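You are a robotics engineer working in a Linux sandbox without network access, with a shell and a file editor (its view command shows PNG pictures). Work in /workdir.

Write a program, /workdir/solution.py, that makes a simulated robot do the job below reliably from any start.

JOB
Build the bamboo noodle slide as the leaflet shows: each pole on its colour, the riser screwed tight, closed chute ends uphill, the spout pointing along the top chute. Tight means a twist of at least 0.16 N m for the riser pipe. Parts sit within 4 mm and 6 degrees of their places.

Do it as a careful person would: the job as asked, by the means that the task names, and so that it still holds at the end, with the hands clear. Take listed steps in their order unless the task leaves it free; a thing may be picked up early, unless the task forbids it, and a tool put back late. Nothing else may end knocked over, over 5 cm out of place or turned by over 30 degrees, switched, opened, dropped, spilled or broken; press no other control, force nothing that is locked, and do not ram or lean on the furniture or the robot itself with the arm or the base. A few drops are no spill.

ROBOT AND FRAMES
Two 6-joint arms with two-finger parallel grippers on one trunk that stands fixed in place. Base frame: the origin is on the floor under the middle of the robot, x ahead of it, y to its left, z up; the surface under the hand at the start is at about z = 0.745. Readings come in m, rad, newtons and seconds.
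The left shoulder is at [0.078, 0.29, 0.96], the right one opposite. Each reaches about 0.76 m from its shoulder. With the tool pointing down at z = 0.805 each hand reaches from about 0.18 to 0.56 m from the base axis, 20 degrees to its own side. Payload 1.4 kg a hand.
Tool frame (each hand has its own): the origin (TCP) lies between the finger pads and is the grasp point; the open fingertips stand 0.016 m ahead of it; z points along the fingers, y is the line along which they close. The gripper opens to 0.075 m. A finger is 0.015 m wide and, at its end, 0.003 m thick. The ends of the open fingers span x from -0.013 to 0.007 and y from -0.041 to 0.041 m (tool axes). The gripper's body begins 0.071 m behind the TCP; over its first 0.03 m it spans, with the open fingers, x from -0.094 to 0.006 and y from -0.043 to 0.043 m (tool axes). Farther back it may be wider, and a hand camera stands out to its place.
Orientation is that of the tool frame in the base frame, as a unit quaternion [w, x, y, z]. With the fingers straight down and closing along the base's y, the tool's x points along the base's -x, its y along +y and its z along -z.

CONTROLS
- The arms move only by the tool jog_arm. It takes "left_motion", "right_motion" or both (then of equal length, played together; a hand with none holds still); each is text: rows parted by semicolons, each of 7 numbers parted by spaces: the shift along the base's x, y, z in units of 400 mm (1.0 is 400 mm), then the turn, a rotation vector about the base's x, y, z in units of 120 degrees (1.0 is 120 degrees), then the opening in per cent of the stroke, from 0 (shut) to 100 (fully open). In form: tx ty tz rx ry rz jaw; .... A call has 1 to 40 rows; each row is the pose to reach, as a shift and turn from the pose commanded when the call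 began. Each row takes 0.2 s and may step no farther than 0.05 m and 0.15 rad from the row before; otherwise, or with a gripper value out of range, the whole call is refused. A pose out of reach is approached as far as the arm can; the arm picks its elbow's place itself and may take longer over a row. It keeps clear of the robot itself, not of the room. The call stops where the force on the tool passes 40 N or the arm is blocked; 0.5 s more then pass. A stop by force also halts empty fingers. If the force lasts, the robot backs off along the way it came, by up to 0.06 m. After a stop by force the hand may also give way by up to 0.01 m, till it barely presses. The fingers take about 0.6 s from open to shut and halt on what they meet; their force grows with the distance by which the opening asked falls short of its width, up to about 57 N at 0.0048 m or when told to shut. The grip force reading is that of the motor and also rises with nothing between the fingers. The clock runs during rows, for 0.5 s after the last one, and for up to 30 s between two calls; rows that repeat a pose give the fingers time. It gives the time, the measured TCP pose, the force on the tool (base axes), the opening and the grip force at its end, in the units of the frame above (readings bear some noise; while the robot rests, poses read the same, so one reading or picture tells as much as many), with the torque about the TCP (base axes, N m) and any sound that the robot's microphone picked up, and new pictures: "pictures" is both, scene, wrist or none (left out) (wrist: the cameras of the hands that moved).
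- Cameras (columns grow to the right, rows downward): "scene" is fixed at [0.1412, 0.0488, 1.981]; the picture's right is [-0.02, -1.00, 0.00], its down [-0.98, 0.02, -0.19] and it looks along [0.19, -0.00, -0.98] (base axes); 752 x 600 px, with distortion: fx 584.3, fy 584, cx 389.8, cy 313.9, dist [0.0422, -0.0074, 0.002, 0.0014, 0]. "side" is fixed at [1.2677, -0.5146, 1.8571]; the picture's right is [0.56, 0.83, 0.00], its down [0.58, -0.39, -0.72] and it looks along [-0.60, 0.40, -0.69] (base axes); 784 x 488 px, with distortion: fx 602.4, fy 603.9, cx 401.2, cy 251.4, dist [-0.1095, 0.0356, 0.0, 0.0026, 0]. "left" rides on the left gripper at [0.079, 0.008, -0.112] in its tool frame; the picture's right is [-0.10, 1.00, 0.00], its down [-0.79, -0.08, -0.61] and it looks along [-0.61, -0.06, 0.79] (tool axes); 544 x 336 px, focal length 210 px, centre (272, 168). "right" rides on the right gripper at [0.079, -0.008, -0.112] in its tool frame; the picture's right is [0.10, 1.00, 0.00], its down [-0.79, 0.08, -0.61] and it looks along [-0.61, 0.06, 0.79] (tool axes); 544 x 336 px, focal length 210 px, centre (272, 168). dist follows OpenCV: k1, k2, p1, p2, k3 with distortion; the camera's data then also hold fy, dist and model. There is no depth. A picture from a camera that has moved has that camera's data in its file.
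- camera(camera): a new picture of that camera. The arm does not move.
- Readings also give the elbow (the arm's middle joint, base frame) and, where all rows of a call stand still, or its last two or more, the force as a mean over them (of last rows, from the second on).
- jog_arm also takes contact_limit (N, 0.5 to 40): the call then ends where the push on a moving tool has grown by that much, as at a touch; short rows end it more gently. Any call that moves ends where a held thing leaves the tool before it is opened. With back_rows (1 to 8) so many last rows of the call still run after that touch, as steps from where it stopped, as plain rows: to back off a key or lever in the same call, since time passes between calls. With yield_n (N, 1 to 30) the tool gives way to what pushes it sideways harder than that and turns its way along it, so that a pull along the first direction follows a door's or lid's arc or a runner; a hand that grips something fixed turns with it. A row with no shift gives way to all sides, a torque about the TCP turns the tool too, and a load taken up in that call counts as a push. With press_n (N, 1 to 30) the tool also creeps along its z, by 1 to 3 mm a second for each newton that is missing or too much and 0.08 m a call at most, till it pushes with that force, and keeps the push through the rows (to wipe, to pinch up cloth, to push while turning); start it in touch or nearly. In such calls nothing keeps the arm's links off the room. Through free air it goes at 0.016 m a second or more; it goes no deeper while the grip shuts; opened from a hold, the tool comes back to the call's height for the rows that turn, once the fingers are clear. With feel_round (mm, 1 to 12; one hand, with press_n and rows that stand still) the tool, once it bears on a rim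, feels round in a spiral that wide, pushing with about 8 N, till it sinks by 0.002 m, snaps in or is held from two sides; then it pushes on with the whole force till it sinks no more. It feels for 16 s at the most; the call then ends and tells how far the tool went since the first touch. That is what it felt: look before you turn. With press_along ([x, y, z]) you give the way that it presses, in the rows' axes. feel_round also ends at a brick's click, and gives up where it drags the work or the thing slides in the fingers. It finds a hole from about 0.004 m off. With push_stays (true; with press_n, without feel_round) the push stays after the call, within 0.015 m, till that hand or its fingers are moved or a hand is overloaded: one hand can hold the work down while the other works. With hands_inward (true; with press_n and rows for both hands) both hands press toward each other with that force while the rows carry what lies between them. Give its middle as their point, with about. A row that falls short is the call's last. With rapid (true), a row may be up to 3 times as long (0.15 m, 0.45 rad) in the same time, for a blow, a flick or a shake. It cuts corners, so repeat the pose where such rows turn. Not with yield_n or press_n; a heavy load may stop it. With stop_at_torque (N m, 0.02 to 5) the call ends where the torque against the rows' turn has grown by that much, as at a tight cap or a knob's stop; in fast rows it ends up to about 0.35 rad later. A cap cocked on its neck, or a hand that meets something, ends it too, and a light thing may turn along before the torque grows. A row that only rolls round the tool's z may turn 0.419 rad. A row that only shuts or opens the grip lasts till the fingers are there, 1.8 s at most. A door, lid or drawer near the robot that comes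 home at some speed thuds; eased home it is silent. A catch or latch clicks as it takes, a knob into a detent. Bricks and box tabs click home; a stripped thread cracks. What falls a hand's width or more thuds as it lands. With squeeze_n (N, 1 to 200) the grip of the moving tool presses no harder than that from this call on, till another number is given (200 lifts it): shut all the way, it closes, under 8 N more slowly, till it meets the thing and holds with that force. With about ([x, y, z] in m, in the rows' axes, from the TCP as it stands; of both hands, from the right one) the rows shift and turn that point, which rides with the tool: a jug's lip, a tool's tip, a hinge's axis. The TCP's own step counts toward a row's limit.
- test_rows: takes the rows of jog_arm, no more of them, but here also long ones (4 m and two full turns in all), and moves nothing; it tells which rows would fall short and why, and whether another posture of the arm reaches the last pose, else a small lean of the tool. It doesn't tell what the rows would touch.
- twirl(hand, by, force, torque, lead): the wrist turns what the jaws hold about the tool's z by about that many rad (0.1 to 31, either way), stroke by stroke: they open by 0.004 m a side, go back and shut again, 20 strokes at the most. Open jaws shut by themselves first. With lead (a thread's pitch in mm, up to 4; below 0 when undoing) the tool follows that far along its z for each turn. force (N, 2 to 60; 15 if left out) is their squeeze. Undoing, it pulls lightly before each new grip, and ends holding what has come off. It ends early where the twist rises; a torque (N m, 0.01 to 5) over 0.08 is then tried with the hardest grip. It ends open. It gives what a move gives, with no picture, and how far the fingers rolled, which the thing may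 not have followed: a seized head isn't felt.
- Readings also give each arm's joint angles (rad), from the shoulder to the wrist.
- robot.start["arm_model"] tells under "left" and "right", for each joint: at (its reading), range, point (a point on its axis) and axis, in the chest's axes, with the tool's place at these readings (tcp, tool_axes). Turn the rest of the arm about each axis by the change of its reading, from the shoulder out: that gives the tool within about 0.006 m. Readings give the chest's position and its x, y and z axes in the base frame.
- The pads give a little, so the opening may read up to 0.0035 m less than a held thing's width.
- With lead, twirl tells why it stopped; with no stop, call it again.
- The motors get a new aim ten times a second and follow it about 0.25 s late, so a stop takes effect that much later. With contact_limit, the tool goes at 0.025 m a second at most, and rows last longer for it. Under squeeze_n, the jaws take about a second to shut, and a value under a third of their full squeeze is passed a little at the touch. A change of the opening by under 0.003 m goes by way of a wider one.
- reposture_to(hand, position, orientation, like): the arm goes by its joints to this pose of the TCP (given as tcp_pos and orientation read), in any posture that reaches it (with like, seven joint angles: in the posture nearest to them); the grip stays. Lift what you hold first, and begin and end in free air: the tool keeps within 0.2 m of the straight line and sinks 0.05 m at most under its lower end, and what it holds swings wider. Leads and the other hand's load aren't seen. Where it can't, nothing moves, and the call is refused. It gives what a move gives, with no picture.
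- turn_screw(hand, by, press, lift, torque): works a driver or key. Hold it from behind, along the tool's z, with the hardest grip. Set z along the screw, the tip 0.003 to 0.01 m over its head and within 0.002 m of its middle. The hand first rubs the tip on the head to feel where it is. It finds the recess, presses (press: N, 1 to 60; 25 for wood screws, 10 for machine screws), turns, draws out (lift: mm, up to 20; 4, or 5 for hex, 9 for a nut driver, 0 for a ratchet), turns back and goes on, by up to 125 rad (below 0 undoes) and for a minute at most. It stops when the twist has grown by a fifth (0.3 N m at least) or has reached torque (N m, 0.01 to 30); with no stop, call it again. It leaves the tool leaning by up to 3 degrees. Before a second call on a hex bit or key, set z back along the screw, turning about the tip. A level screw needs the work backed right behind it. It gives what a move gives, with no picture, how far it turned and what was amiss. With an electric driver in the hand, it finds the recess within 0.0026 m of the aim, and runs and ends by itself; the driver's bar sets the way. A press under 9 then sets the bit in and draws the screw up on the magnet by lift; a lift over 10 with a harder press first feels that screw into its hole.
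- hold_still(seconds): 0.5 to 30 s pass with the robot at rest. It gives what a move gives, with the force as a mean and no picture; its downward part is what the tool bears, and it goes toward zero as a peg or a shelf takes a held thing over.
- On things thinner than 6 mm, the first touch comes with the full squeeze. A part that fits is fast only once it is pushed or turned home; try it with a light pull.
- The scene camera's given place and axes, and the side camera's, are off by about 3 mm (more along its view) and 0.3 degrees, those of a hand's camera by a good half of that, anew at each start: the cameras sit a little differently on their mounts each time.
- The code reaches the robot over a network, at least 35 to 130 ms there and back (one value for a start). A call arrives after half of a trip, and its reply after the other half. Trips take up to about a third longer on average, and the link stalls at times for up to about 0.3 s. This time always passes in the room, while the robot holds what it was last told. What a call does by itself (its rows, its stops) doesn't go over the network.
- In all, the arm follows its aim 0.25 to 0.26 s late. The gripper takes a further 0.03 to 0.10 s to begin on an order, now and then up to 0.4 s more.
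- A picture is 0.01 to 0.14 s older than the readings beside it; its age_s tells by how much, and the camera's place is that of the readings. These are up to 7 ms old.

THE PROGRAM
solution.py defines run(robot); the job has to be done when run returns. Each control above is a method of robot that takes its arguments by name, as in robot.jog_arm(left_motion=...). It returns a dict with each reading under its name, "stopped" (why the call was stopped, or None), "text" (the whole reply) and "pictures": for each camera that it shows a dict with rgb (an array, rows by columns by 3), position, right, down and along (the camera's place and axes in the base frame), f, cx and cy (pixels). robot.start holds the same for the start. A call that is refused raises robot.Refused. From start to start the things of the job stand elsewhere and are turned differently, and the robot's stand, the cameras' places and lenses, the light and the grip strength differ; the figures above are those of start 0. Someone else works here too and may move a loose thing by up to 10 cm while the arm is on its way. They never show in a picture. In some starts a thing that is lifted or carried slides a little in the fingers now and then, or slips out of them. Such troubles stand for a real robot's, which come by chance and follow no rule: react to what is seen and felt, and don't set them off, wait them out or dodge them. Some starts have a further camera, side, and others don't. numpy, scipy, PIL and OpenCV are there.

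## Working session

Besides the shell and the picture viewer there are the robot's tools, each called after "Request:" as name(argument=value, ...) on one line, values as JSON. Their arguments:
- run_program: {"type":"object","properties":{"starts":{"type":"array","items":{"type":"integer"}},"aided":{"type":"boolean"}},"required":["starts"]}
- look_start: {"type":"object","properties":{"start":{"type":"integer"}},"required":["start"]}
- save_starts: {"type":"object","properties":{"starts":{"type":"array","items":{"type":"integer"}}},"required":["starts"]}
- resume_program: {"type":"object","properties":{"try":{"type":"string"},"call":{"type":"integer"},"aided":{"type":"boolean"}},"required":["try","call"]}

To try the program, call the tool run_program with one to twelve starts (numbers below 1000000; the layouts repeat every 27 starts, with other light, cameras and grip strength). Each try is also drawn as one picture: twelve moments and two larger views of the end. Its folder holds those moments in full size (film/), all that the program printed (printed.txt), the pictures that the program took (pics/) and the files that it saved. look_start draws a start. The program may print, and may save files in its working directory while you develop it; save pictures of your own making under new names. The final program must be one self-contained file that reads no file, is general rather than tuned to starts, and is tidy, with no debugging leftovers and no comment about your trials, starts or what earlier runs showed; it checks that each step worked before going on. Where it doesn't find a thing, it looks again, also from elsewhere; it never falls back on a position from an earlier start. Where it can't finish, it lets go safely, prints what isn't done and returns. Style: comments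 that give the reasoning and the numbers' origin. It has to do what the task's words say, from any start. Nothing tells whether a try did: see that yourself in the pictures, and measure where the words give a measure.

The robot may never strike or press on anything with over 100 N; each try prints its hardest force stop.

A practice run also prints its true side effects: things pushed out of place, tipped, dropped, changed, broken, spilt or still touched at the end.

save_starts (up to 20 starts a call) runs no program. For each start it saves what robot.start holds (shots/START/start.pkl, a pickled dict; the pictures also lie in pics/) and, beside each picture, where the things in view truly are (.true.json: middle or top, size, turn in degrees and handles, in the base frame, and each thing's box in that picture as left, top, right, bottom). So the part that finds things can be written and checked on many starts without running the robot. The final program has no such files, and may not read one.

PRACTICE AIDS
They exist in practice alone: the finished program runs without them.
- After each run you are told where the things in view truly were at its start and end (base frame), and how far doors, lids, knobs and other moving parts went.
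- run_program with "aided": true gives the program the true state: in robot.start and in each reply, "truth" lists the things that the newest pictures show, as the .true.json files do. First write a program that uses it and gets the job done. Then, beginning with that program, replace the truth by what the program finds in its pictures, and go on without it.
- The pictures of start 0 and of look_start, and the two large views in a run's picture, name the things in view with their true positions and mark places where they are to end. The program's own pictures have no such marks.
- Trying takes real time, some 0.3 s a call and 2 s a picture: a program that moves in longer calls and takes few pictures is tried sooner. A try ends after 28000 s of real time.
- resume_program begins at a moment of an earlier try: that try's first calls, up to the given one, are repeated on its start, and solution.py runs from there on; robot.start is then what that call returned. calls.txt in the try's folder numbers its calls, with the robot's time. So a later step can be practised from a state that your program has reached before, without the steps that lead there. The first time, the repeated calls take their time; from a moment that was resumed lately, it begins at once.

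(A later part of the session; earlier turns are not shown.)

```bash
cd /workdir; ls; ls m x; wc -l m/*.py; cat m/10_geometry.py m/20_shapes.py
```

```text
aid.py
build.py
bundle.py
cal.pkl
chk.py
crop.py
dev.py
dims.py
ed.py
fake.py
feas.py
hpar.pkl
k0.py
lit.py
m
m_bak1
mkw.py
mont.py
ov.py
pics
pre.py
qpar.pkl
rec.py
runs
shots
shp0.py
solution.py
src
start0
stats.py
stiff.py
t.py
t2.py
util.py
v
why.py
worlds.pkl
x
zoom.py
m:
10_geometry.py
20_shapes.py
30_belief.py
40_sight.py
50_world.py
55_sites.py
60_plan.py
65_find.py
70_rig.py
75_hands.py

x:
common.py
e1.py
e2.py
e3.py
s1.py
  145 m/10_geometry.py
  303 m/20_shapes.py
  243 m/30_belief.py
  209 m/40_sight.py
  136 m/50_world.py
   49 m/55_sites.py
  291 m/60_plan.py
  175 m/65_find.py
  121 m/70_rig.py
   83 m/75_hands.py
 1755 total
"""Builds the bamboo noodle slide with two soft arms.

The arms truly lie some millimetres and degrees from where they are read, so nothing is done by
dead reckoning. One Kalman filter holds the arms' errors, the cameras' mounts and the pose of every
part; each picture corrects it by matching the outlines of the parts' models to the picture's edges.
A planner picks hand, grip and way for each part, and every step is checked by sight or by feel.

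Lengths are in metres and angles in radians. A pose is a 4 x 4 matrix; most functions also take
stacks of them.
"""
import copy
import math
from collections import namedtuple

import cv2
import numpy as np
from scipy.ndimage import minimum_filter1d
from scipy.sparse.csgraph import dijkstra
from scipy.spatial.transform import Rotation

PI = math.pi
DEG = PI / 180
UP = np.array([0.0, 0.0, 1.0])
TABLE_Z = 0.745
STROKE = 0.075


# ---------------------------------------------------------------------------------------- geometry

def norm(v):
    return np.linalg.norm(v, axis=-1)


def unit(v):
    return v / np.maximum(norm(v)[..., None], 1e-12)


def turn(axis, angle):
    """Pose that turns about the x (0), y (1) or z (2) axis."""
    angle = np.asarray(angle, float)
    T = np.zeros(angle.shape + (4, 4))
    i, j = (axis + 1) % 3, (axis + 2) % 3
    T[..., axis, axis] = T[..., 3, 3] = 1
    T[..., i, i] = T[..., j, j] = np.cos(angle)
    T[..., j, i] = np.sin(angle)
    T[..., i, j] = -T[..., j, i]
    return T


def shift(x=0.0, y=0.0, z=0.0):
    p = np.stack(np.broadcast_arrays(x, y, z), -1)
    T = np.tile(np.eye(4), p.shape[:-1] + (1, 1))
    T[..., :3, 3] = p
    return T


def pose(R, p):
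    T = np.eye(4)
    T[:3, :3], T[:3, 3] = R, p
    return T


def inv(T):
    out = np.array(T)
    out[..., :3, :3] = np.swapaxes(T[..., :3, :3], -1, -2)
    out[..., :3, 3:] = -out[..., :3, :3] @ T[..., :3, 3:]
    return out


def apply(T, points):
    points = np.asarray(points, float)
    if points.ndim == 1:
        return T[..., :3, :3] @ points + T[..., :3, 3]
    return points @ np.swapaxes(T[..., :3, :3], -1, -2) + T[..., None, :3, 3]


def rotvec(T):
    return Rotation.from_matrix(T[..., :3, :3]).as_rotvec()


def twist(x):
    """Pose from a shift and a rotation vector."""
    return pose(Rotation.from_rotvec(x[3:6]).as_matrix(), x[:3])


def untwist(T):
    return np.r_[T[:3, 3], rotvec(T)]


def adjoint(T):
    """Carries a small twist from the frame T into the frame that T is given in."""
    A = np.zeros((6, 6))
    A[:3, :3] = A[3:, 3:] = T[:3, :3]
    A[:3, 3:] = np.cross(T[:3, 3], T[:3, :3].T).T
    return A


def between(A, B, share):
    """The pose that lies this share of the straight way from A to B."""
    w = rotvec(B @ inv(A))
    R = Rotation.from_rotvec(w * share).as_matrix() @ A[:3, :3]
    return pose(R, A[:3, 3] + share * (B[:3, 3] - A[:3, 3]))


def angle_between(a, b):
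    return np.arccos(np.clip((unit(a) * unit(b)).sum(-1), -1, 1))


def wrap(angle, period=2 * PI):
    return (angle + period / 2) % period - period / 2


def heading(T):
    return np.arctan2(T[..., 1, 0], T[..., 0, 0])


def stand_up(T, axis=UP, about=(0, 0, 0)):
    """T, tipped about one of its points by the least angle that lays its z along the axis."""
    w = unit(np.cross(T[:3, 2], axis)) * angle_between(T[:3, 2], axis)
    at = shift(*apply(T, about))
    return at @ twist(np.r_[0, 0, 0, w]) @ inv(at) @ T


def along(a, b):
    """A frame in the middle between a and b, with its z toward b."""
    a, b = np.asarray(a, float), np.asarray(b, float)
    z = unit(b - a)
    x = unit(np.cross(z, np.eye(3)[np.abs(z).argmin()]))
    return pose(np.c_[x, np.cross(z, x), z], (a + b) / 2)


def grid(*ranges):
    """All combinations of the values, as one flat array for each range."""
    return [g.ravel() for g in np.meshgrid(*ranges, indexing="ij")]


def spread(*sigmas):
    return np.diag(np.square(np.hstack(sigmas)))


def aim(yaw, tilt, roll=0.0):
    """Tool that points down, then is tilted by this much toward the heading yaw."""
    return turn(2, yaw) @ turn(1, PI - np.asarray(tilt)) @ turn(2, roll)


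# ------------------------------------------------------------------------------------------ models

# Colour of each material relative to the grey bench top, which cancels a camera's colour cast:
# log(red / green), log(green / blue), their tolerances, and the range of log(green) from shade to
# full light. None stands for a surface of unknown colour.
COLOURS = {
    "any": None,
    "robot": None,
    "bench": (0.01, 0.01, 0.05, 0.06, -0.80, 0.30),
    "board": (0.335, 0.355, 0.07, 0.09, -0.65, 0.25),
    "wood": (0.11, 0.25, 0.05, 0.08, -0.55, 0.70),
    "red": (1.05, 0.09, 0.25, 0.18, -1.45, -0.50),
    "white": (-0.03, -0.03, 0.06, 0.08, 0.05, 0.90),
    "blue": (-0.45, -0.61, 0.18, 0.18, -0.95, -0.10),
    "black": (-0.01, 0.00, 0.09, 0.12, -1.65, -0.50),
    "yellow": (0.13, 1.08, 0.08, 0.30, -0.20, 0.70),
    "brass": (0.21, 0.60, 0.10, 0.22, -0.85, 0.55),
    "green": (-0.17, 0.57, 0.07, 0.16, -1.00, 0.40),
    "cane": (0.03, 0.27, 0.04, 0.08, -0.25, 0.75),
    "pith": (0.02, 0.23, 0.04, 0.08, 0.10, 0.85),
    "rack": (0.15, 0.30, 0.05, 0.08, -0.70, 0.25),
    "hoop": (0.50, 0.50, 0.25, 0.25, -1.30, 0.00),
    "wicker": (0.15, 0.42, 0.05, 0.10, -0.75, 0.50),
    "paper": (0.00, 0.01, 0.04, 0.06, 0.00, 1.00),
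}
MATERIAL = {name: i for i, name in enumerate(COLOURS)}
ANY, ROBOT, BENCH = MATERIAL["any"], MATERIAL["robot"], MATERIAL["bench"]


def loft(rings, paints, ends, cap=None):
    """Closed mesh through rings of equally many points: (points, triangles, materials).

    A paint is the material of one band, or a list with one for each of its panels."""
    rings = np.asarray(rings, float)
    k, n = rings.shape[:2]
    faces, names = [], []
    for i in range(k - 1):
        for j in range(n):
            a, b = i * n + j, i * n + (j + 1) % n
            faces += [(a, b, b + n), (a, b + n, a + n)]
            names += [paints[i] if isinstance(paints[i], str) else paints[i][j]] * 2
    for t in cap or [(0, j, j + 1) for j in range(1, n - 1)]:
        faces += [t[::-1], tuple((k - 1) * n + v for v in t)]
        names += ends
    return rings.reshape(-1, 3), np.array(faces), np.array([MATERIAL[m] for m in names])


def lathe(profile, paints, ends, n=20):
    a = np.arange(n) * 2 * PI / n
    return loft([np.c_[r * np.cos(a), r * np.sin(a), np.full(n, z)] for r, z in profile], paints, ends)


def rod(r, z0, z1, paint, n=16):
    return lathe([(r, z0), (r, z1)], [paint], [paint] * 2, n)


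def dowel(r, z0, z1, chamfer, paint):
    return lathe([(r, z0), (r, z1 - chamfer), (r - chamfer, z1)], [paint] * 2, [paint] * 2, 16)


def box(lo, hi, paint):
    ring = [(lo[0], lo[1]), (hi[0], lo[1]), (hi[0], hi[1]), (lo[0], hi[1])]
    return loft([[(x, y, z) for x, y in ring] for z in (lo[2], hi[2])], [paint], [paint] * 2)


def trough(under, over, x0, x1, outside, inside, rim):
    """Prism along x between a lower and an upper line of (y, z) points."""
    n = len(under)
    ring = list(under) + list(over)[::-1]
    cap = [t for j in range(n - 1) for t in ((j, j + 1, 2 * n - 2 - j), (j, 2 * n - 2 - j, 2 * n - 1 - j))]
    panels = [outside] * (n - 1) + [rim] + [inside] * (n - 1) + [rim]
    return loft([[(x, y, z) for y, z in ring] for x in (x0, x1)], [panels], [rim] * 2, cap)


def moved(T, piece):
    return (apply(T, piece[0]),) + piece[1:]


class Shape:
    """A mesh with its edges, for predicting how a thing looks."""

    def __init__(self, *pieces):
        first = np.cumsum([0] + [len(p[0]) for p in pieces])
        self.points = np.vstack([p[0] for p in pieces])
        self.faces = np.vstack([p[1] + k for p, k in zip(pieces, first)])
        self.paint = np.concatenate([p[2] for p in pieces])
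        t = self.points[self.faces]
        doubled = np.cross(t[:, 1] - t[:, 0], t[:, 2] - t[:, 0])
        self.normals, self.areas = unit(doubled), norm(doubled) / 2
        self.levels = (self.normals * t[:, 0]).sum(1)
        edges = np.sort(np.vstack([self.faces[:, k] for k in ([0, 1], [1, 2], [2, 0])]), 1)
        order = np.lexsort(edges.T)
        edges, sides = edges[order][::2], np.tile(np.arange(len(t)), 3)[order].reshape(-1, 2)
        flat = (self.normals[sides[:, 0]] * self.normals[sides[:, 1]]).sum(1)
        repainted = self.paint[sides[:, 0]] != self.paint[sides[:, 1]]
        keep = (flat < 0.9999) | repainted
        self.edges, self.sides, self.sharp = edges[keep], sides[keep], ((flat < 0.8) | repainted)[keep]
        self.middle = (self.points.min(0) + self.points.max(0)) / 2
        self.radius = norm(self.points - self.middle).max()

    def scatter(self, n):
        """Evenly strewn surface points with their normals and materials, and the area of each."""
        total = np.cumsum(self.areas)
        k = np.searchsorted(total, (np.arange(n) + 0.5) / n * total[-1])
        weights = np.random.default_rng(0).dirichlet(np.ones(3), n)
        points = np.einsum("nk,nkc->nc", weights, self.points[self.faces[k]])
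        return points, self.normals[k], self.paint[k], total[-1] / n


# What must not be hit is described more coarsely: a solid is a box around the frame T, with its
# upright edges rounded by "corner" and all of it padded. What moves is a set of balls (x, y, z, r).
Solid = namedtuple("Solid", "T half corner pad")


def block(lo, hi, T=np.eye(4)):
    lo, hi = np.array(lo, float), np.array(hi, float)
    return Solid(T @ shift(*(lo + hi) / 2), (hi - lo) / 2, 0.0, 0.0)


def drum(r, z0, z1, x=0.0, y=0.0):
    return Solid(shift(x, y, (z0 + z1) / 2), np.array([r, r, (z1 - z0) / 2]), r, 0.0)


def beads(a, b, r):
    n = int(math.dist(a, b) / r) + 2
    return np.c_[np.linspace(a, b, n), np.full(n, r)]


def wreath(radius, z, r, n=16):
    a = np.arange(n) * 2 * PI / n
    return np.c_[radius * np.cos(a), radius * np.sin(a), np.full(n, z), np.full(n, r)]


# Places on the board, from the middle of its top, with x away from the robot and y to the left.
# These and the parts' sizes below are the kit's own dimensions.
PEGS = {"red": (-0.078, -0.1385), "white": (-0.0054, -0.155), "blue": (0.0842, -0.155),
        "black": (0.088, -0.0706), "yellow": (0.088, 0.0983)}
STUD, TUB_SEAT, POST = (0.088, 0.1842), (-0.052, 0.108), (-0.078, 0.0007)
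BOARD_THICK, PEG_HIGH, FLANGE_HIGH, STUD_HIGH, POST_HIGH = 0.017, 0.026, 0.004, 0.016, 0.057
POLE_LONG = {"red": 0.073, "white": 0.119, "blue": 0.13, "black": 0.1757, "yellow": 0.196}
PIN_HIGH, RISER_LONG, NIPPLE_HIGH = 0.013, 0.261, 0.014
CHUTE_LONG = {"short": 0.19, "medium": 0.27, "long": 0.30}
CHUTE_DEEP, SADDLE_HIGH, TUB_HIGH, STRAINER_HIGH, RIM_THICK = 0.024, 0.0178, 0.048, 0.025, 0.008
RACK_THICK, FEET = 0.0195, 0.002
RACK_SLOTS = {"blue": (-0.03, 0.06), "red": (-0.03, 0.0), "white": (-0.03, -0.06),
              "yellow": (0.03, 0.06), "riser": (0.03, 0.0), "black": (0.03, -0.06)}


class Kind:
    """All that is known of a sort of thing before it is seen. Its frame is at its foot, z up."""

    def __init__(self, pieces, solids, balls=None, period=2 * PI, grips=(), falls=(), upright=np.eye(4), skews=(0,)):
        self.pieces, self.shape, self.solids, self.balls = pieces, Shape(*pieces), solids, balls
        self.period = period          # it looks the same after this turn about z; 0 if it is round
        self.copies = turn(2, np.arange(0, 2 * PI - 0.01, period or 15 * DEG))
        self.grips = list(grips)
        self.skews = np.array(skews)  # turns about z that the closing jaws take out of it
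        self.rests = [upright] + [shift(z=-apply(T, self.shape.points)[:, 2].min()) @ T for T in falls]


# A way to hold a thing: the tool's pose in the thing's frame, the width between the pads, the
# opening to come in with, and how much worse it is than the best way.
Grip = namedtuple("Grip", "T width opening cost")


def degrees(first, last, step=15):
    return np.arange(first, last + 1, step) * DEG


def pinch(point, yaw, tilt, beyond, width, opening, cost):
    """The grip whose fingertips, 16 mm ahead of the TCP, reach this far beyond the point."""
    return Grip(shift(*point) @ aim(yaw, tilt) @ shift(0.002, 0, beyond - 0.016), width, opening, cost)


def pipe_grips(top, width):
    """Across the pipe, at some depth under its top; the hand can only come from above near the top."""
    depths = np.arange(0.012, top - 0.035, 0.025)
    return [pinch((0, 0, top - d), 0, t, 0.013, width, 0.05, abs(t - 0.7) * 0.3 + 2 * d)
            for d in depths for t in degrees(-15, 135) if d < 0.02 or t > 0.7]


def fork_piece():
    half = [(0.0115, SADDLE_HIGH), (0.0232, 0.0274), (0.0289, 0.04), (0.034, 0.04)]
    over = [(-y, z) for y, z in half[::-1]] + half
    return trough([(y, 0) for y, _ in over], over, -0.011, 0.011, "wood", "wood", "wood")


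def fork_kind():
    balls = np.vstack([beads((0, -0.024, 0.01), (0, 0.024, 0.01), 0.013),
                       [(0, 0.027, 0.03, 0.013), (0, -0.027, 0.03, 0.013)]])
    # Best are the flat faces under the saddle. A fork that is hard to reach is pinched by its near
    # horn, or across its ends, which fit the jaws with only 3.5 mm to spare on each side.
    tilts = sorted({*degrees(-165, 180), *degrees(-52.5, 52.5)})
    grips = [pinch((0, 0, 0.0095 + 0.007 * abs(math.sin(t))), PI / 2, t, 0.006, 0.022, 0.04, 0.3 * abs(t)) for t in tilts]
    grips += [pinch((0, -0.026 * np.sign(t), 0.024), PI / 2, t, 0.005, 0.022, 0.04, 1 + 0.3 * abs(t)) for t in tilts if t]
    grips += [pinch((0, 0, z), 0, t, 0.005, 0.068, STROKE, 1 + 30 * z + 0.3 * abs(t)) for t in tilts for z in (0.018, 0.031)]
    return Kind([fork_piece()], [block((-0.011, -0.034, 0), (0.011, 0.034, 0.04))], balls, PI, grips,
                [turn(1, PI / 2), turn(0, PI), turn(0, PI / 2)], skews=degrees(-30, 30))


def board_kind():
    plate = (-0.125, -0.21, -BOARD_THICK), (0.125, 0.21, 0)
    post = (-0.02, -0.011, 0), (0.02, 0.011, POST_HIGH)
    pieces = [box(*plate, "board"), moved(shift(*POST), box(*post, "wood")),
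              moved(shift(*POST, POST_HIGH) @ turn(2, PI / 2), fork_piece()),
              moved(shift(*STUD), rod(0.018, 0, FLANGE_HIGH, "brass", 20)),
              moved(shift(*STUD), dowel(0.0075, FLANGE_HIGH, STUD_HIGH, 0.0006, "brass"))]
    solids = [block(*plate), drum(0.009, 0, STUD_HIGH, *STUD),
              block((-0.034, -0.011, 0), (0.034, 0.011, POST_HIGH + 0.04), shift(*POST))]
    for colour, at in PEGS.items():
        pieces += [moved(shift(*at), rod(0.021, 0, 0.0003, colour, 24)),
                   moved(shift(*at), dowel(0.0085, 0.0003, PEG_HIGH, 0.0014, "wood"))]
        solids.append(drum(0.009, 0, PEG_HIGH, *at))
    solids.append(block((0.125, 0.176, -0.017), (0.141, 0.192, 0)))      # the hose fitting
    for k in range(4):
        cleat, T = ((0.0685, -0.01, 0), (0.0739, 0.01, 0.0082)), shift(*TUB_SEAT) @ turn(2, (k + 0.5) * PI / 2)
        pieces.append(moved(T, box(*cleat, "wood")))
        solids.append(block(*cleat, T))
    return Kind(pieces, solids, upright=shift(z=BOARD_THICK + FEET))


def pole_kind(colour):
    top, r, band = POLE_LONG[colour], 0.0146, 0.0153
    low, high = top - 0.024, top - 0.007
    profile = [(r, 0), (r, low), (band, low + 0.0001), (band, high - 0.0001), (r, high), (r, top)]
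    pieces = [lathe(profile, ["green", colour, colour, colour, "green"], ["green", "pith"]),
              dowel(0.005, top, top + PIN_HIGH, 0.001, "wood")]
    solids = [drum(0.015, 0, top), drum(0.005, top, top + PIN_HIGH)]
    return Kind(pieces, solids, beads((0, 0, 0.012), (0, 0, top), 0.016), 0, pipe_grips(top, 0.03),
                [turn(1, PI / 2)])


def riser_kind():
    r, top = 0.0155, RISER_LONG
    pieces = [lathe([(0.0162, 0), (0.0162, 0.0237), (r, 0.024), (r, top)], ["brass", "brass", "green"], ["brass", "green"]),
              dowel(0.007, top, top + NIPPLE_HIGH, 0.001, "brass")]
    solids = [drum(r, 0, top), drum(0.008, top, top + NIPPLE_HIGH)]
    return Kind(pieces, solids, beads((0, 0, 0.012), (0, 0, top), 0.017), 0, pipe_grips(top, 0.031),
                [turn(1, PI / 2)])


def wall_grips(radius, z, width):
    """One finger inside the wall and one outside; the curve of the wall makes a tilt costly."""
    return [pinch((0, y, z), 0, t, 0.008, width, width + 0.024, t * t)
            for y in (radius, -radius) for t in degrees(-30, 45)]


def tub_kind():
    heights = [0, 0.011, 0.015, 0.0335, 0.0375, TUB_HIGH]
    profile = [(0.0646 + 0.035 * z, z) for z in heights] + [(0.0608, TUB_HIGH), (0.0608, 0.006)]
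    paints = ["wood", "hoop", "wood", "hoop", "wood", "wood", "wood"]
    return Kind([lathe(profile, paints, ["wood", "wood"], 32)], [drum(0.066, 0, TUB_HIGH)],
                np.vstack([wreath(0.05, 0.014, 0.018), wreath(0.05, 0.034, 0.018)]), 0,
                wall_grips(0.063, TUB_HIGH - 0.012, 0.006), [turn(0, PI)])


def strainer_kind():
    top, under = STRAINER_HIGH, STRAINER_HIGH - RIM_THICK
    profile = [(0.049, 0), (0.0568, under), (0.0674, under), (0.0674, top), (0.056, top), (0.0475, 0.0045)]
    return Kind([lathe(profile, ["wicker"] * 5, ["wicker"] * 2, 32)], [drum(0.068, 0, top)],
                wreath(0.055, 0.012, 0.014, 20), 0, wall_grips(0.0617, top, 0.0114), [turn(0, PI)])


def spout_kind():
    root, tip = (0.012, 0, 0.0233), (0.068, 0, 0.0164)
    half = math.dist(root, tip) / 2
    pieces = [lathe([(0.016, 0), (0.016, 0.034), (0.0148, 0.034)], ["green"] * 2, ["green", "pith"]),
              moved(along(root, tip), rod(0.006, -half, half, "green", 12))]
    solids = [drum(0.016, 0, 0.034), block((0, -0.006, 0.014), (0.069, 0.006, 0.028))]
    balls = np.vstack([(0, 0, 0.017, 0.021), beads((0.02, 0, 0.021), (0.064, 0, 0.021), 0.008)])
    grips = [pinch((0, 0, 0.019), a + b, t, 0.011, 0.032, 0.05, 0.5 * abs(a) + 0.2 * abs(t))
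             for a in degrees(-30, 30) for b in (0, PI) for t in degrees(-165, 180)]
    return Kind(pieces, solids, balls, grips=grips, falls=[turn(0, PI / 2), turn(0, -PI / 2), turn(0, PI)])


def chute_kind(size):
    """Half a cane along x, closed at its end toward -x."""
    end, a = CHUTE_LONG[size] / 2, np.linspace(-PI / 2, PI / 2, 9)
    under = list(zip(0.0262 * np.sin(a), CHUTE_DEEP - 0.026 * np.cos(a)))
    over = list(zip(0.0208 * np.sin(a), CHUTE_DEEP - 0.0208 * np.cos(a)))
    wall = [(y, min(z, 0.0229)) for y, z in over]
    pieces = [trough(under, over, -end, end, "green", "cane", "cane"),
              trough(wall, [(y, 0.023) for y, _ in over], -end + 0.0001, -end + 0.007, "wicker", "wicker", "wicker")]
    balls = np.vstack([beads((0.01 - end, y, 0.013), (end - 0.01, y, 0.013), 0.015) for y in (-0.012, 0.012)])
    # Across the rims, where it is widest; away from the middle its weight twists it in the fingers.
    grips = [pinch((x, 0, 0.019), a, t, 0.011, 0.052, 0.068, 0.2 * abs(t) + 300 * x * x)
             for x in np.arange(-0.075, 0.076, 0.015) for a in (0, PI) for t in degrees(-165, 180)]
    return Kind(pieces, [block((-end, -0.026, 0), (end, 0.026, CHUTE_DEEP))], balls, grips=grips, falls=[turn(0, PI)])


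def rack_kind():
    plate = (-0.054, -0.084, FEET), (0.054, 0.084, RACK_THICK)
    pegs = [drum(0.008, 0, RACK_THICK + PEG_HIGH, *at) for at in RACK_SLOTS.values()]
    return Kind([box(*plate, "rack")], [block(*plate)] + pegs)


def leaflet_kind():
    """An A3 sheet that leans back by 30 degrees on a prop."""
    sheet, lean = ((0, -0.21, 0), (0.002, 0.21, 0.297)), turn(1, 30 * DEG)
    return Kind([moved(lean, box(*sheet, "paper"))],
                [block((-0.004, -0.215, 0), (0.1, 0.215, 0.3), lean), block((0, -0.215, 0), (0.2, 0.215, 0.05))])
```

```bash
cd /workdir; cat m/30_belief.py m/40_sight.py
```

```text
# ------------------------------------------------------------------------------------------ belief

class Belief:
    """The joint covariance of all small errors; each node keeps its own best values."""

    def __init__(self):
        self.P = np.zeros((0, 0))
        self.nodes = []

    def enrol(self, node, covariance):
        n, k = len(self.P), len(covariance)
        self.P = np.pad(self.P, (0, k))
        self.P[n:, n:] = covariance
        self.nodes.append(node)
        return slice(n, n + k)

    def correct(self, step):
        for node in self.nodes:
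            node.correct(step[node.index])

    def tell(self, A, miss, covariance):
        """Takes in that A times the state is larger by "miss" than believed."""
        gain = np.linalg.solve(A @ self.P @ A.T + covariance, A @ self.P).T
        self.correct(gain @ miss)
        self.P -= gain @ A @ self.P
        self.P = (self.P + self.P.T) / 2


class Body:
    """A thing or a camera, with its pose T in its parent's frame (None: the base frame)."""

    def __init__(self, belief, name, kind=None):
        self.belief, self.name, self.kind = belief, name, kind
        self.index = belief.enrol(self, np.zeros((6, 6)))
        self.parent, self.T = None, None       # T is None as long as the thing is not found
        self.support = 0.0                     # share of its outline that the last look confirmed

    def put(self, parent, T, covariance):
        """Starts afresh from this pose in the base frame; the covariance is in the body's frame."""
        self.parent, self.T = parent, T if parent is None else inv(parent.pose()) @ T
        P = self.belief.P
        P[self.index, :] = P[:, self.index] = 0
        P[self.index, self.index] = covariance

    def loosen(self, covariance):
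        self.belief.P[self.index, self.index] += covariance

    def correct(self, step):
        if self.T is not None and step.any():
            self.T = self.T @ twist(step)

    def pose(self):
        return self.T if self.parent is None else self.parent.pose() @ self.T

    def jacobian(self):
        """How the state moves the body, as a twist about the base frame's origin."""
        J = np.zeros((6, len(self.belief.P))) if self.parent is None else self.parent.jacobian()
        J[:, self.index] += adjoint(self.pose())
        return J

    def own(self, covariance, frame):
        """A covariance about the given frame, expressed in the body's own."""
        A = adjoint(inv(self.pose()) @ frame)
        return A @ covariance @ A.T

    def lying(self, slide, swing):
        """Covariance of a thing that rests on a level surface."""
        middle = shift(*apply(self.pose(), self.kind.shape.middle))
        return self.own(spread(slide, slide, 0.0003, 0.004, 0.004, swing), middle)


# --------------------------------------------------------------------------------------------- arm

# The chain of robot.start["arm_model"]: each joint's axis and its place on the link before.
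AXES = (2, 1, 1, 1, 0, 2)
LINKS = [shift(), shift(0.02), shift(z=0.264), shift(-0.06, 0, 0.245), shift(z=0.074), shift()]
TOOL = shift(0.044, 0, 0.1663)
LOWEST = np.array([-2.58, -1.5359, 0.0349, -1.5359, -1.5359, -2.0595])
HIGHEST = np.array([2.58, 2.0595, 3.0543, 1.5359, 1.5359, 2.0595])

# A finger is a slim pyramid with its flat front at x = 0.007: z, x of its back edge, thickness.
FINGER = np.array([(-0.066, -0.09, 0.024), (-0.056, -0.065, 0.025), (-0.04, -0.043, 0.0187),
                   (-0.022, -0.031, 0.0109), (-0.004, -0.02, 0.0052), (0.008, -0.0107, 0.0036),
                   (0.0141, -0.0045, 0.0021)])

# The rest of the arm as rods (link, from, to, radius); link 6 is the tool.
RODS = [(2, (0, -0.015, 0), (0, 0.015, 0), 0.05), (2, (-0.06, 0, 0.02), (-0.06, 0, 0.24), 0.04),
        (3, (0, 0, 0), (0, 0, 0.04), 0.044), (3, (-0.07, 0, 0.074), (0, 0, 0.074), 0.038),
        (6, (-0.044, 0, -0.16), (-0.044, 0, -0.1), 0.034), (6, (-0.01, 0, -0.115), (0.07, 0, -0.118), 0.009),
        (6, (0.083, 0, -0.118), (0.088, 0, -0.122), 0.02)]
UPPER_ARM = (1, (0, 0, -0.06), (0, 0, 0.264), 0.048)


def finger_shape(side):
    rings = [[(0.007, 0, z), (0.007, side * t, z), (back, side * 0.002, z), (back, 0, z)][::side]
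             for z, back, t in FINGER]
    return Shape(loft(rings, ["robot"] * len(FINGER), ["robot"] * 2))


def finger_balls():
    """Balls of the finger on the +y side when the jaws are shut."""
    balls = []
    for z in (0.0135, 0.007, 0.0, -0.009, -0.019, -0.031, -0.044, -0.058):
        back, thick = (np.interp(z, FINGER[:, 0], FINGER[:, k]) for k in (1, 2))
        for share in (0.0, 1.0) if z > 0.005 else (0.0, 0.5, 1.0):
            r = max(thick * (1 - 0.6 * share) / 2, 0.0022)
            balls.append(((0.007 - r) * (1 - share) + (back + r) * share, r, z, r))
    return np.array(balls)


FINGER_SHAPES = {side: finger_shape(side) for side in (1, -1)}
FINGER_BALLS = finger_balls()
PALM_BALLS = np.array([(x, y, -0.081, 0.016) for x in np.linspace(-0.08, -0.008, 4) for y in (-0.034, -0.012, 0.012, 0.034)])
PALM_SHAPE = Shape(box((-0.09, -0.043, -0.1), (0.011, 0.043, -0.066), "robot"))
ROD_SHAPES = [(link, Shape(moved(along(a, b), rod(r, -math.dist(a, b) / 2 - r, math.dist(a, b) / 2 + r, "robot", 8))))
              for link, a, b, r in RODS + [UPPER_ARM]]


def hand_balls(opening):
    """The hand in the tool frame; the fingers come first."""
    finger = FINGER_BALLS + [0, opening / 2, 0, 0]
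    return np.vstack([finger, finger * [1, -1, 1, 1], PALM_BALLS] + [beads(*r[1:]) for r in RODS if r[0] == 6])


def weight_torques(q):
    """Rough torque of the arm's own weight on each joint; it bends the arm a little."""
    a2, a3, a4 = np.moveaxis(np.cumsum(q[..., 1:4], -1), -1, 0)
    t4 = np.sin(a4) * (0.92 + 0.47 * np.cos(q[..., 4]))
    t3 = t4 + 4.4 * np.sin(a3) - 1.25 * np.cos(a3)
    return np.stack([0 * t3, t3 + 7.4 * np.sin(a2), t3, t4, 0.47 * np.sin(q[..., 4]) * np.cos(a4), 0 * t3], -1)


class Arm:
    """One arm: the readings q, and how the true joints differ from them."""

    OFFSET, FLEX, PLAY, SLOP, BASE = (slice(k, k + 6) for k in range(0, 30, 6))
    SLOP_SIGMA = np.array([0.0016, 0.001, 0.001, 0.002, 0.002, 0.002])

    def __init__(self, belief, name):
        self.belief, self.name = belief, name
        self.side = 1 if name == "left" else -1
        self.shoulder = shift(0.06, 0.3 * self.side, 0.96)
        # The hand is said to be off by 2 to 6 degrees, most of which sits in the light wrist joints.
        self.errors = np.zeros(30)
        self.errors[self.FLEX] = 0, 0.0006, 0.0005, 0.008, 0.01, 0
        self.errors[self.PLAY] = -0.0007, 0, 0, 0, -0.0011, -0.0017
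        self.index = belief.enrol(self, spread(
            (0.012, 0.012, 0.015, 0.04, 0.04, 0.04), (0, 0.0003, 0.0003, 0.004, 0.005, 0),
            (0.001, 0, 0, 0.0007, 0.001, 0.001), self.SLOP_SIGMA, [0.005] * 3, [0.007] * 3))
        self.q, self.lean = None, np.zeros(6)   # lean: the side of its play that each joint lies on
        self.width, self.force, self.moment = STROKE, np.zeros(3), np.zeros(3)
        self.aimed, self.opening = None, STROKE     # the readings and the opening last asked for
        self.load, self.grip = None, None

    def chain(self, q):
        frames, T = [], self.shoulder
        for j, (axis, link) in enumerate(zip(AXES, LINKS)):
            T = T @ link @ turn(axis, q[..., j])
            frames.append(T)
        return np.stack(frames + [T @ TOOL], -3)

    def as_read(self, q):
        return self.chain(q)[..., 6, :, :]

    def base(self):
        return self.shoulder @ twist(self.errors[self.BASE]) @ inv(self.shoulder)

    def bend(self, q):
        e = self.errors
        return e[self.OFFSET] + e[self.FLEX] * weight_torques(q) + e[self.PLAY] * self.lean + e[self.SLOP]

    def links(self, q):
        return self.base() @ self.chain(q + self.bend(q))

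    def pose(self):
        return self.links(self.q)[6]

    def solve(self, T, margin=0.04):
        """Readings that truly bring the tool to T, and whether they keep off the joints' stops."""
        T = inv(self.base() @ self.shoulder) @ T @ inv(TOOL)
        w = T[..., :3, 3]
        q1 = np.arctan2(w[..., 1], w[..., 0])
        M = turn(2, -q1) @ T
        pitch = wrap(np.arctan2(M[..., 0, 2], M[..., 2, 2]) - PI / 2) + PI / 2
        r, z = M[..., 0, 3] - 0.02 - 0.074 * np.sin(pitch), w[..., 2] - 0.074 * np.cos(pitch)
        upper, fore, crank = 0.264, math.hypot(0.06, 0.245), math.atan2(0.06, 0.245)
        cosine = (r * r + z * z - upper ** 2 - fore ** 2) / (2 * upper * fore)
        elbow = np.arccos(np.clip(cosine, -1, 1))
        q2 = np.arctan2(r, z) - np.arctan2(fore * np.sin(elbow), upper + fore * np.cos(elbow))
        q = np.stack([q1, q2, elbow + crank, pitch - q2 - elbow - crank,
                      -np.arcsin(np.clip(M[..., 1, 2], -1, 1)), np.arctan2(M[..., 1, 0], M[..., 1, 1])], -1)
        q = q - self.bend(q - self.bend(q))
        return q, (q[..., 2] > crank + 0.15 + 3 * margin) & (elbow > 0) & (self.slack(q) > margin)

    @staticmethod
    def slack(q):
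        return np.minimum(q - LOWEST, HIGHEST - q).min(-1)

    def screws(self, frames):
        """Twist about the base frame's origin that each joint causes."""
        axes = np.array([frames[j][:3, axis] for j, axis in enumerate(AXES)])
        return np.c_[np.cross(frames[:6, :3, 3], axes), axes].T

    def jacobian(self):
        S = self.screws(self.links(self.q))
        J = np.zeros((6, len(self.belief.P)))
        J[:, self.index] = np.hstack([S, S * weight_torques(self.q), S * self.lean, S, adjoint(self.shoulder)])
        return J

    def correct(self, step):
        self.errors += step

    def read(self, reply):
        j, s = reply[self.name + "_joint angles"], -self.side
        q = np.array([s * j[0], j[1], j[3], j[4], s * (j[5] - PI / 2), s * j[6]])
        # Angles come rounded to 1 mrad, the tool's place to 0.1 mm: the latter sharpens the former.
        frames = self.chain(q)
        J = (adjoint(shift(*-frames[6][:3, 3])) @ self.screws(frames))[:3]
        q += J.T @ np.linalg.solve(J @ J.T + 0.01 * np.eye(3), reply[self.name + "_tcp_pos"] - frames[6][:3, 3])
        if self.q is None:
            self.aimed = q
        elif np.abs(q - self.q).max() > 0.0015:
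            # What the model leaves out changes as the joints travel, so it is forgotten bit by bit.
            self.lean = np.clip(self.lean + (q - self.q) / 0.01, -1, 1)
            keep = np.exp(-np.abs(q - self.q) / 0.3 - np.abs(q - self.q).max() / 0.6 - 0.02)
            k, P = np.arange(self.index.start, self.index.stop)[self.SLOP], self.belief.P
            self.errors[self.SLOP] *= keep
            P[k, :] *= keep[:, None]
            P[:, k] *= keep
            P[k, k] += (1 - keep ** 2) * self.SLOP_SIGMA ** 2
        self.q, self.width = q, reply[self.name + "_gripper_width"]
        self.force = np.array(reply.get(self.name + "_mean force", reply[self.name + "_wrist_force"]))
        self.moment = np.array(reply[self.name + "_moment"])

    def fingers(self):
        return [(FINGER_SHAPES[s], self.pose() @ shift(y=s * self.width / 2)) for s in (1, -1)]

    def hull(self, with_camera):
        frames = self.links(self.q)
        shapes = ROD_SHAPES if with_camera else ROD_SHAPES[:-3] + ROD_SHAPES[-1:]
        return [(PALM_SHAPE, frames[6])] + [(shape, frames[link]) for link, shape in shapes]


# ------------------------------------------------------------------------------------------- sight

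COLOUR_TABLE = np.array([c or (0, 0, 99, 99, -99, 99) for c in COLOURS.values()], np.float32)


def likeness(tint, paint):
    """How well colours fit materials, from 0 to 1; dark pixels are noisier and get more room."""
    c = COLOUR_TABLE[paint]
    grain = 0.0006 * np.exp(-2 * tint[..., 2])
    off = np.maximum(np.maximum(c[..., 4] - tint[..., 2], tint[..., 2] - c[..., 5]), 0) / 0.15
    d2 = ((tint[..., 0] - c[..., 0]) ** 2 / (c[..., 2] ** 2 + grain)
          + (tint[..., 1] - c[..., 1]) ** 2 / (c[..., 3] ** 2 + 2 * grain) + off ** 2)
    return 1 / (1 + (d2 / 4) ** 2)


def sample(image, uv):
    flat = uv.reshape(-1, 2).astype(np.float32)
    rows = np.pad(flat, ((0, 1024 - len(flat) % 1024), (0, 0))).reshape(-1, 1024, 2)
    values = cv2.remap(image, rows, None, cv2.INTER_LINEAR, borderMode=cv2.BORDER_REPLICATE)
    return values.reshape((-1,) + image.shape[2:])[:len(flat)].reshape(uv.shape[:-1] + image.shape[2:])


def given_pose(picture):
    axes = np.array([picture["right"], picture["down"], picture["along"]], float).T
    return pose(Rotation.from_matrix(axes).as_matrix(), picture["position"])


class View:
    """One picture, freed of lens distortion."""

    def __init__(self, picture, camera):
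        self.camera, self.T = camera, camera.pose()
        self.f = np.array([picture["f"], picture.get("fy", picture["f"])], float)
        self.c = np.array([picture["cx"], picture["cy"]], float) - 0.5
        self.rgb = np.asarray(picture["rgb"], np.float32)[:, :, :3].copy()
        self.size = np.array(self.rgb.shape[1::-1])
        if np.any(picture.get("dist")):
            K = np.array([[self.f[0], 0, self.c[0]], [0, self.f[1], self.c[1]], [0, 0, 1]])
            maps = cv2.initUndistortRectifyMap(K, np.array(picture["dist"], float), None, K,
                                               self.rgb.shape[1::-1], cv2.CV_32FC1)
            self.rgb = cv2.remap(self.rgb, *maps, cv2.INTER_CUBIC).clip(0, 255)
        self.robot = []                        # the robot's own shapes as they stood
        self.seen = {}                         # for each thing: edge points confirmed, and expected

    def pixels(self, P):
        return P[..., :2] / np.maximum(P[..., 2:], 1e-3) * self.f + self.c

    def shows(self, P, border=3):
        uv = self.pixels(P)
        return (P[..., 2] > 0.02) & (uv > border).all(-1) & (uv < self.size - 1 - border).all(-1)

    def tint(self, rgb):
        L = np.log(rgb + 4) - self.camera.grey
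        return np.stack([L[..., 0] - L[..., 1], L[..., 1] - L[..., 2], L[..., 1]], -1)


class Rays:
    """Tells what lies behind a pixel, given shapes and their poses in the base frame."""

    def __init__(self, view, things):
        self.view, back = view, inv(view.T)
        triangles, paint, owner = [], [], []
        for i, (shape, T) in enumerate(things):
            T = back @ T
            facing = shape.normals @ inv(T)[:3, 3] > shape.levels
            triangles.append(apply(T, shape.points)[shape.faces[facing]])
            paint.append(shape.paint[facing])
            owner.append(np.full(facing.sum(), i))
        t = np.vstack(triangles)
        uv = t[..., :2] / np.maximum(t[..., 2:], 1e-4) * view.f + view.c
        lo, hi = uv.min(1), uv.max(1)
        k = (t[..., 2].max(1) > 0.02) & (hi > 0).all(1) & (lo < view.size - 1).all(1)
        t, self.paint, self.owner = t[k], np.concatenate(paint)[k], np.concatenate(owner)[k]
        self.lo, self.hi = lo[k].astype(np.float32), hi[k].astype(np.float32)
        self.walls = np.cross(t[:, [1, 2, 0]], t[:, [2, 0, 1]])
        self.volume = (t[:, 0] * self.walls[:, 0]).sum(1)

    def nearest(self, uv, i, j):
        """Depth, material and owner at the pixels, trying pixel i with triangle j."""
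        depth, paint, owner = np.full(len(uv), 9.0), np.full(len(uv), ANY), np.full(len(uv), -1)
        ray = np.c_[(uv - self.view.c) / self.view.f, np.ones(len(uv))]
        w = np.einsum("nab,nb->na", self.walls[j], ray[i])
        inside = (w.max(1) <= 0) & (w.sum(1) < 0)
        z = self.volume[j[inside]] / w[inside].sum(1)
        order = np.argsort(-z)
        i, j = i[inside][order], j[inside][order]
        depth[i], paint[i], owner[i] = z[order], self.paint[j], self.owner[j]
        return depth, paint, owner

    def at(self, uv):
        k = np.flatnonzero((self.hi >= uv.min(0)).all(1) & (self.lo <= uv.max(0)).all(1))
        u, v = uv.astype(np.float32).T[:, :, None]
        i, j = np.nonzero((u >= self.lo[k, 0]) & (u <= self.hi[k, 0]) & (v >= self.lo[k, 1]) & (v <= self.hi[k, 1]))
        return self.nearest(uv, i, k[j])

    def image(self, step):
        """The same for every step-th pixel of the whole picture."""
        w, h = (self.view.size + step - 1) // step
        lo = np.ceil(self.lo / step).clip(0, [w, h]).astype(int)
        span = np.maximum(np.floor(self.hi / step).clip(-1, [w - 1, h - 1]).astype(int) - lo + 1, 0)
        count = span.prod(1)
        j = np.repeat(np.arange(len(lo)), count)
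        row, column = np.divmod(np.arange(len(j)) - (np.cumsum(count) - count)[j], span[j, 0])
        v, u = grid(np.arange(h), np.arange(w))
        found = self.nearest(np.c_[u, v] * float(step), (lo[j, 1] + row) * w + lo[j, 0] + column, j)
        return [a.reshape(h, w) for a in found]


class Trace:
    """The visible edges of one shape in one view, and the picture's edges that may be theirs.

    Its seven unknowns are the shape's twist in the camera's frame and a swelling of its outline,
    which bloom and blur cause and which must not pass for a change of distance."""

    SPACING = 3.0

    def __init__(self, rays, me, shape, T):
        self.view = view = rays.view
        T = inv(view.T) @ T
        facing = (shape.normals @ inv(T)[:3, 3] > shape.levels)[shape.sides]
        ends = apply(T, shape.points)[shape.edges[(facing[:, 0] != facing[:, 1]) | (facing[:, 0] & shape.sharp)]]
        a, b = ends[:, 0], ends[:, 1]
        steps = norm(np.cross(a, b)) / np.maximum((a[:, 2] + b[:, 2]) / 2, 0.04) ** 2 * view.f[0] / self.SPACING
        steps = np.minimum(steps, 150) * (np.maximum(a[:, 2], b[:, 2]) > 0.02)
        total = np.cumsum(steps)
        marks = np.arange(0.5, steps.sum())
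        k = np.searchsorted(total, marks)
        P = b[k] + (a[k] - b[k]) * ((total[k] - marks) / steps[k])[:, None]
        inside = view.shows(P)
        P, k = P[inside], k[inside]
        self.count = len(P)
        if not self.count:
            return
        uv = view.pixels(P)
        n = unit(view.pixels(P + 1e-4 * unit(b[k] - a[k])) - uv)[:, ::-1] * [-1, 1]
        beside = uv + n * np.array([-0.15, 0.15, -1.6, 1.6])[:, None, None]
        depth, paint, owner = (x.reshape(4, -1) for x in rays.at(beside.reshape(-1, 2)))
        mine = owner == me
        masked = (paint == ROBOT) & ~mine & (depth < P[:, 2] + 0.01)
        ok = (depth[:2].min(0) > P[:, 2] - 0.0015) & mine[:2].any(0) & ~masked.any(0)
        P, self.uv, self.n, self.paint, mine = P[ok], uv[ok], n[ok], paint[2:, ok], mine[:, ok]
        self.count = len(P)
        if not self.count:
            return
        # A crease between faces of one colour may be lit alike on both sides: its lack proves nothing.
        self.telling = self.paint[0] != self.paint[1]
        g = np.c_[self.n * view.f / P[:, 2:], -(self.n * view.f * P[:, :2]).sum(1) / P[:, 2] ** 2]
        self.J = np.c_[g, np.cross(P, g), mine[0] * 1.0 - mine[1]]
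        # Noise of half a pixel, and the models are good to about half a millimetre.
        self.weight = np.where(self.telling, 1, 0.4) / (0.5 ** 2 + (0.0005 * view.f[0] / P[:, 2]) ** 2)
        # What all edges of a thing share does not average out.
        middle = P.mean(0)
        A = adjoint(shift(*middle))
        self.floor = np.diag([0.0] * 6 + [0.25 ** 2])
        self.floor[:6, :6] = A @ spread([0.0002 + 0.12 * middle[2] / view.f[0]] * 3, [0.0015] * 3) @ A.T

    def scan(self, reach):
        """Finds the three best edges across each point that have the right colours on both sides."""
        self.reach = reach
        t = np.arange(-2 * math.ceil(reach) - 5, 2 * math.ceil(reach) + 6) / 2
        line = self.uv[:, None] + self.n[:, None] * t[:, None]
        aside = self.n[:, None, ::-1] * [1, -1]
        colour = sum(sample(self.view.rgb, line + aside * s) for s in (-1, 0, 1)) / 3
        slope = norm(colour[:, 5:-3] - colour[:, 3:-5])
        before, here, after = slope[:, :-2], slope[:, 1:-1], slope[:, 2:]
        tint = self.view.tint(colour)
        fit = ((0.08 + 0.92 * likeness(tint[:, 1:-9], self.paint[0][:, None]))
               * (0.08 + 0.92 * likeness(tint[:, 9:-1], self.paint[1][:, None])))
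        sharp = np.clip((here / (colour[:, 5:-5].mean(2) + 25) - 0.03) / 0.13, 0, 1)
        score = sharp * fit * ((here >= before) & (here > after))
        best = np.argsort(-score * np.exp(-(t[5:-5] / reach) ** 2 / 2), 1)[:, :3]
        offset = t[5:-5] + 0.25 * (before - after) / np.minimum(before - 2 * here + after, -1e-6)
        self.score = np.take_along_axis(score, best, 1)
        self.offset = np.take_along_axis(offset, best, 1).clip(-99, 99)

    def equations(self, y, blur):
        pull = self.score / (1 + ((self.offset - (self.J @ y)[:, None]) / blur) ** 2) ** 2
        target = (pull * self.offset).sum(1) / (pull.sum(1) + 1e-9)
        weighted = self.J.T * (pull.max(1) * self.weight / max(1, blur))
        return weighted @ self.J, weighted @ target

    def confirmed(self, y):
        """How many points that ought to show as edges do, and how many there are."""
        close = np.exp(-((self.offset - (self.J @ y)[:, None]) / 1.3) ** 2)
        return (np.minimum(2.5 * self.score, 1) * close).max(1)[self.telling].sum(), self.telling.sum()


def align(traces, jacobians, P, taken, reach):
    """One round of fitting: from the prior covariance P and the step taken so far to the whole step.

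    Returns that step, the loss of covariance, and each trace's own seven unknowns."""
    A = np.vstack([np.pad(J, ((0, 1), (0, 0))) for J in jacobians])
    blocks = [slice(k, k + 7) for k in range(0, len(A), 7)]
    S = A @ P @ A.T
    for trace, b in zip(traces, blocks):
        S[b, b] += trace.floor
        doubt = np.sqrt(((trace.J @ S[b, b]) * trace.J).sum(1).mean())
        trace.scan(np.clip(2.5 * doubt + 1, 2, reach))
    before, y, H, g = A @ taken, np.zeros(len(A)), np.zeros_like(S), np.zeros(len(A))
    for share in (0.6, 0.45, 0.33, 0.24, 0.17, 0.12, 0.1):
        for trace, b in zip(traces, blocks):
            H[b, b], g[b] = trace.equations(y[b], max(share * trace.reach, 0.9))
        M = np.eye(len(A)) + H @ S
        k = np.linalg.solve(M, g + H @ before)
        y = S @ k - before
    AP = A @ P
    return AP.T @ k, AP.T @ np.linalg.solve(M, H) @ AP, [y[b] for b in blocks]
```

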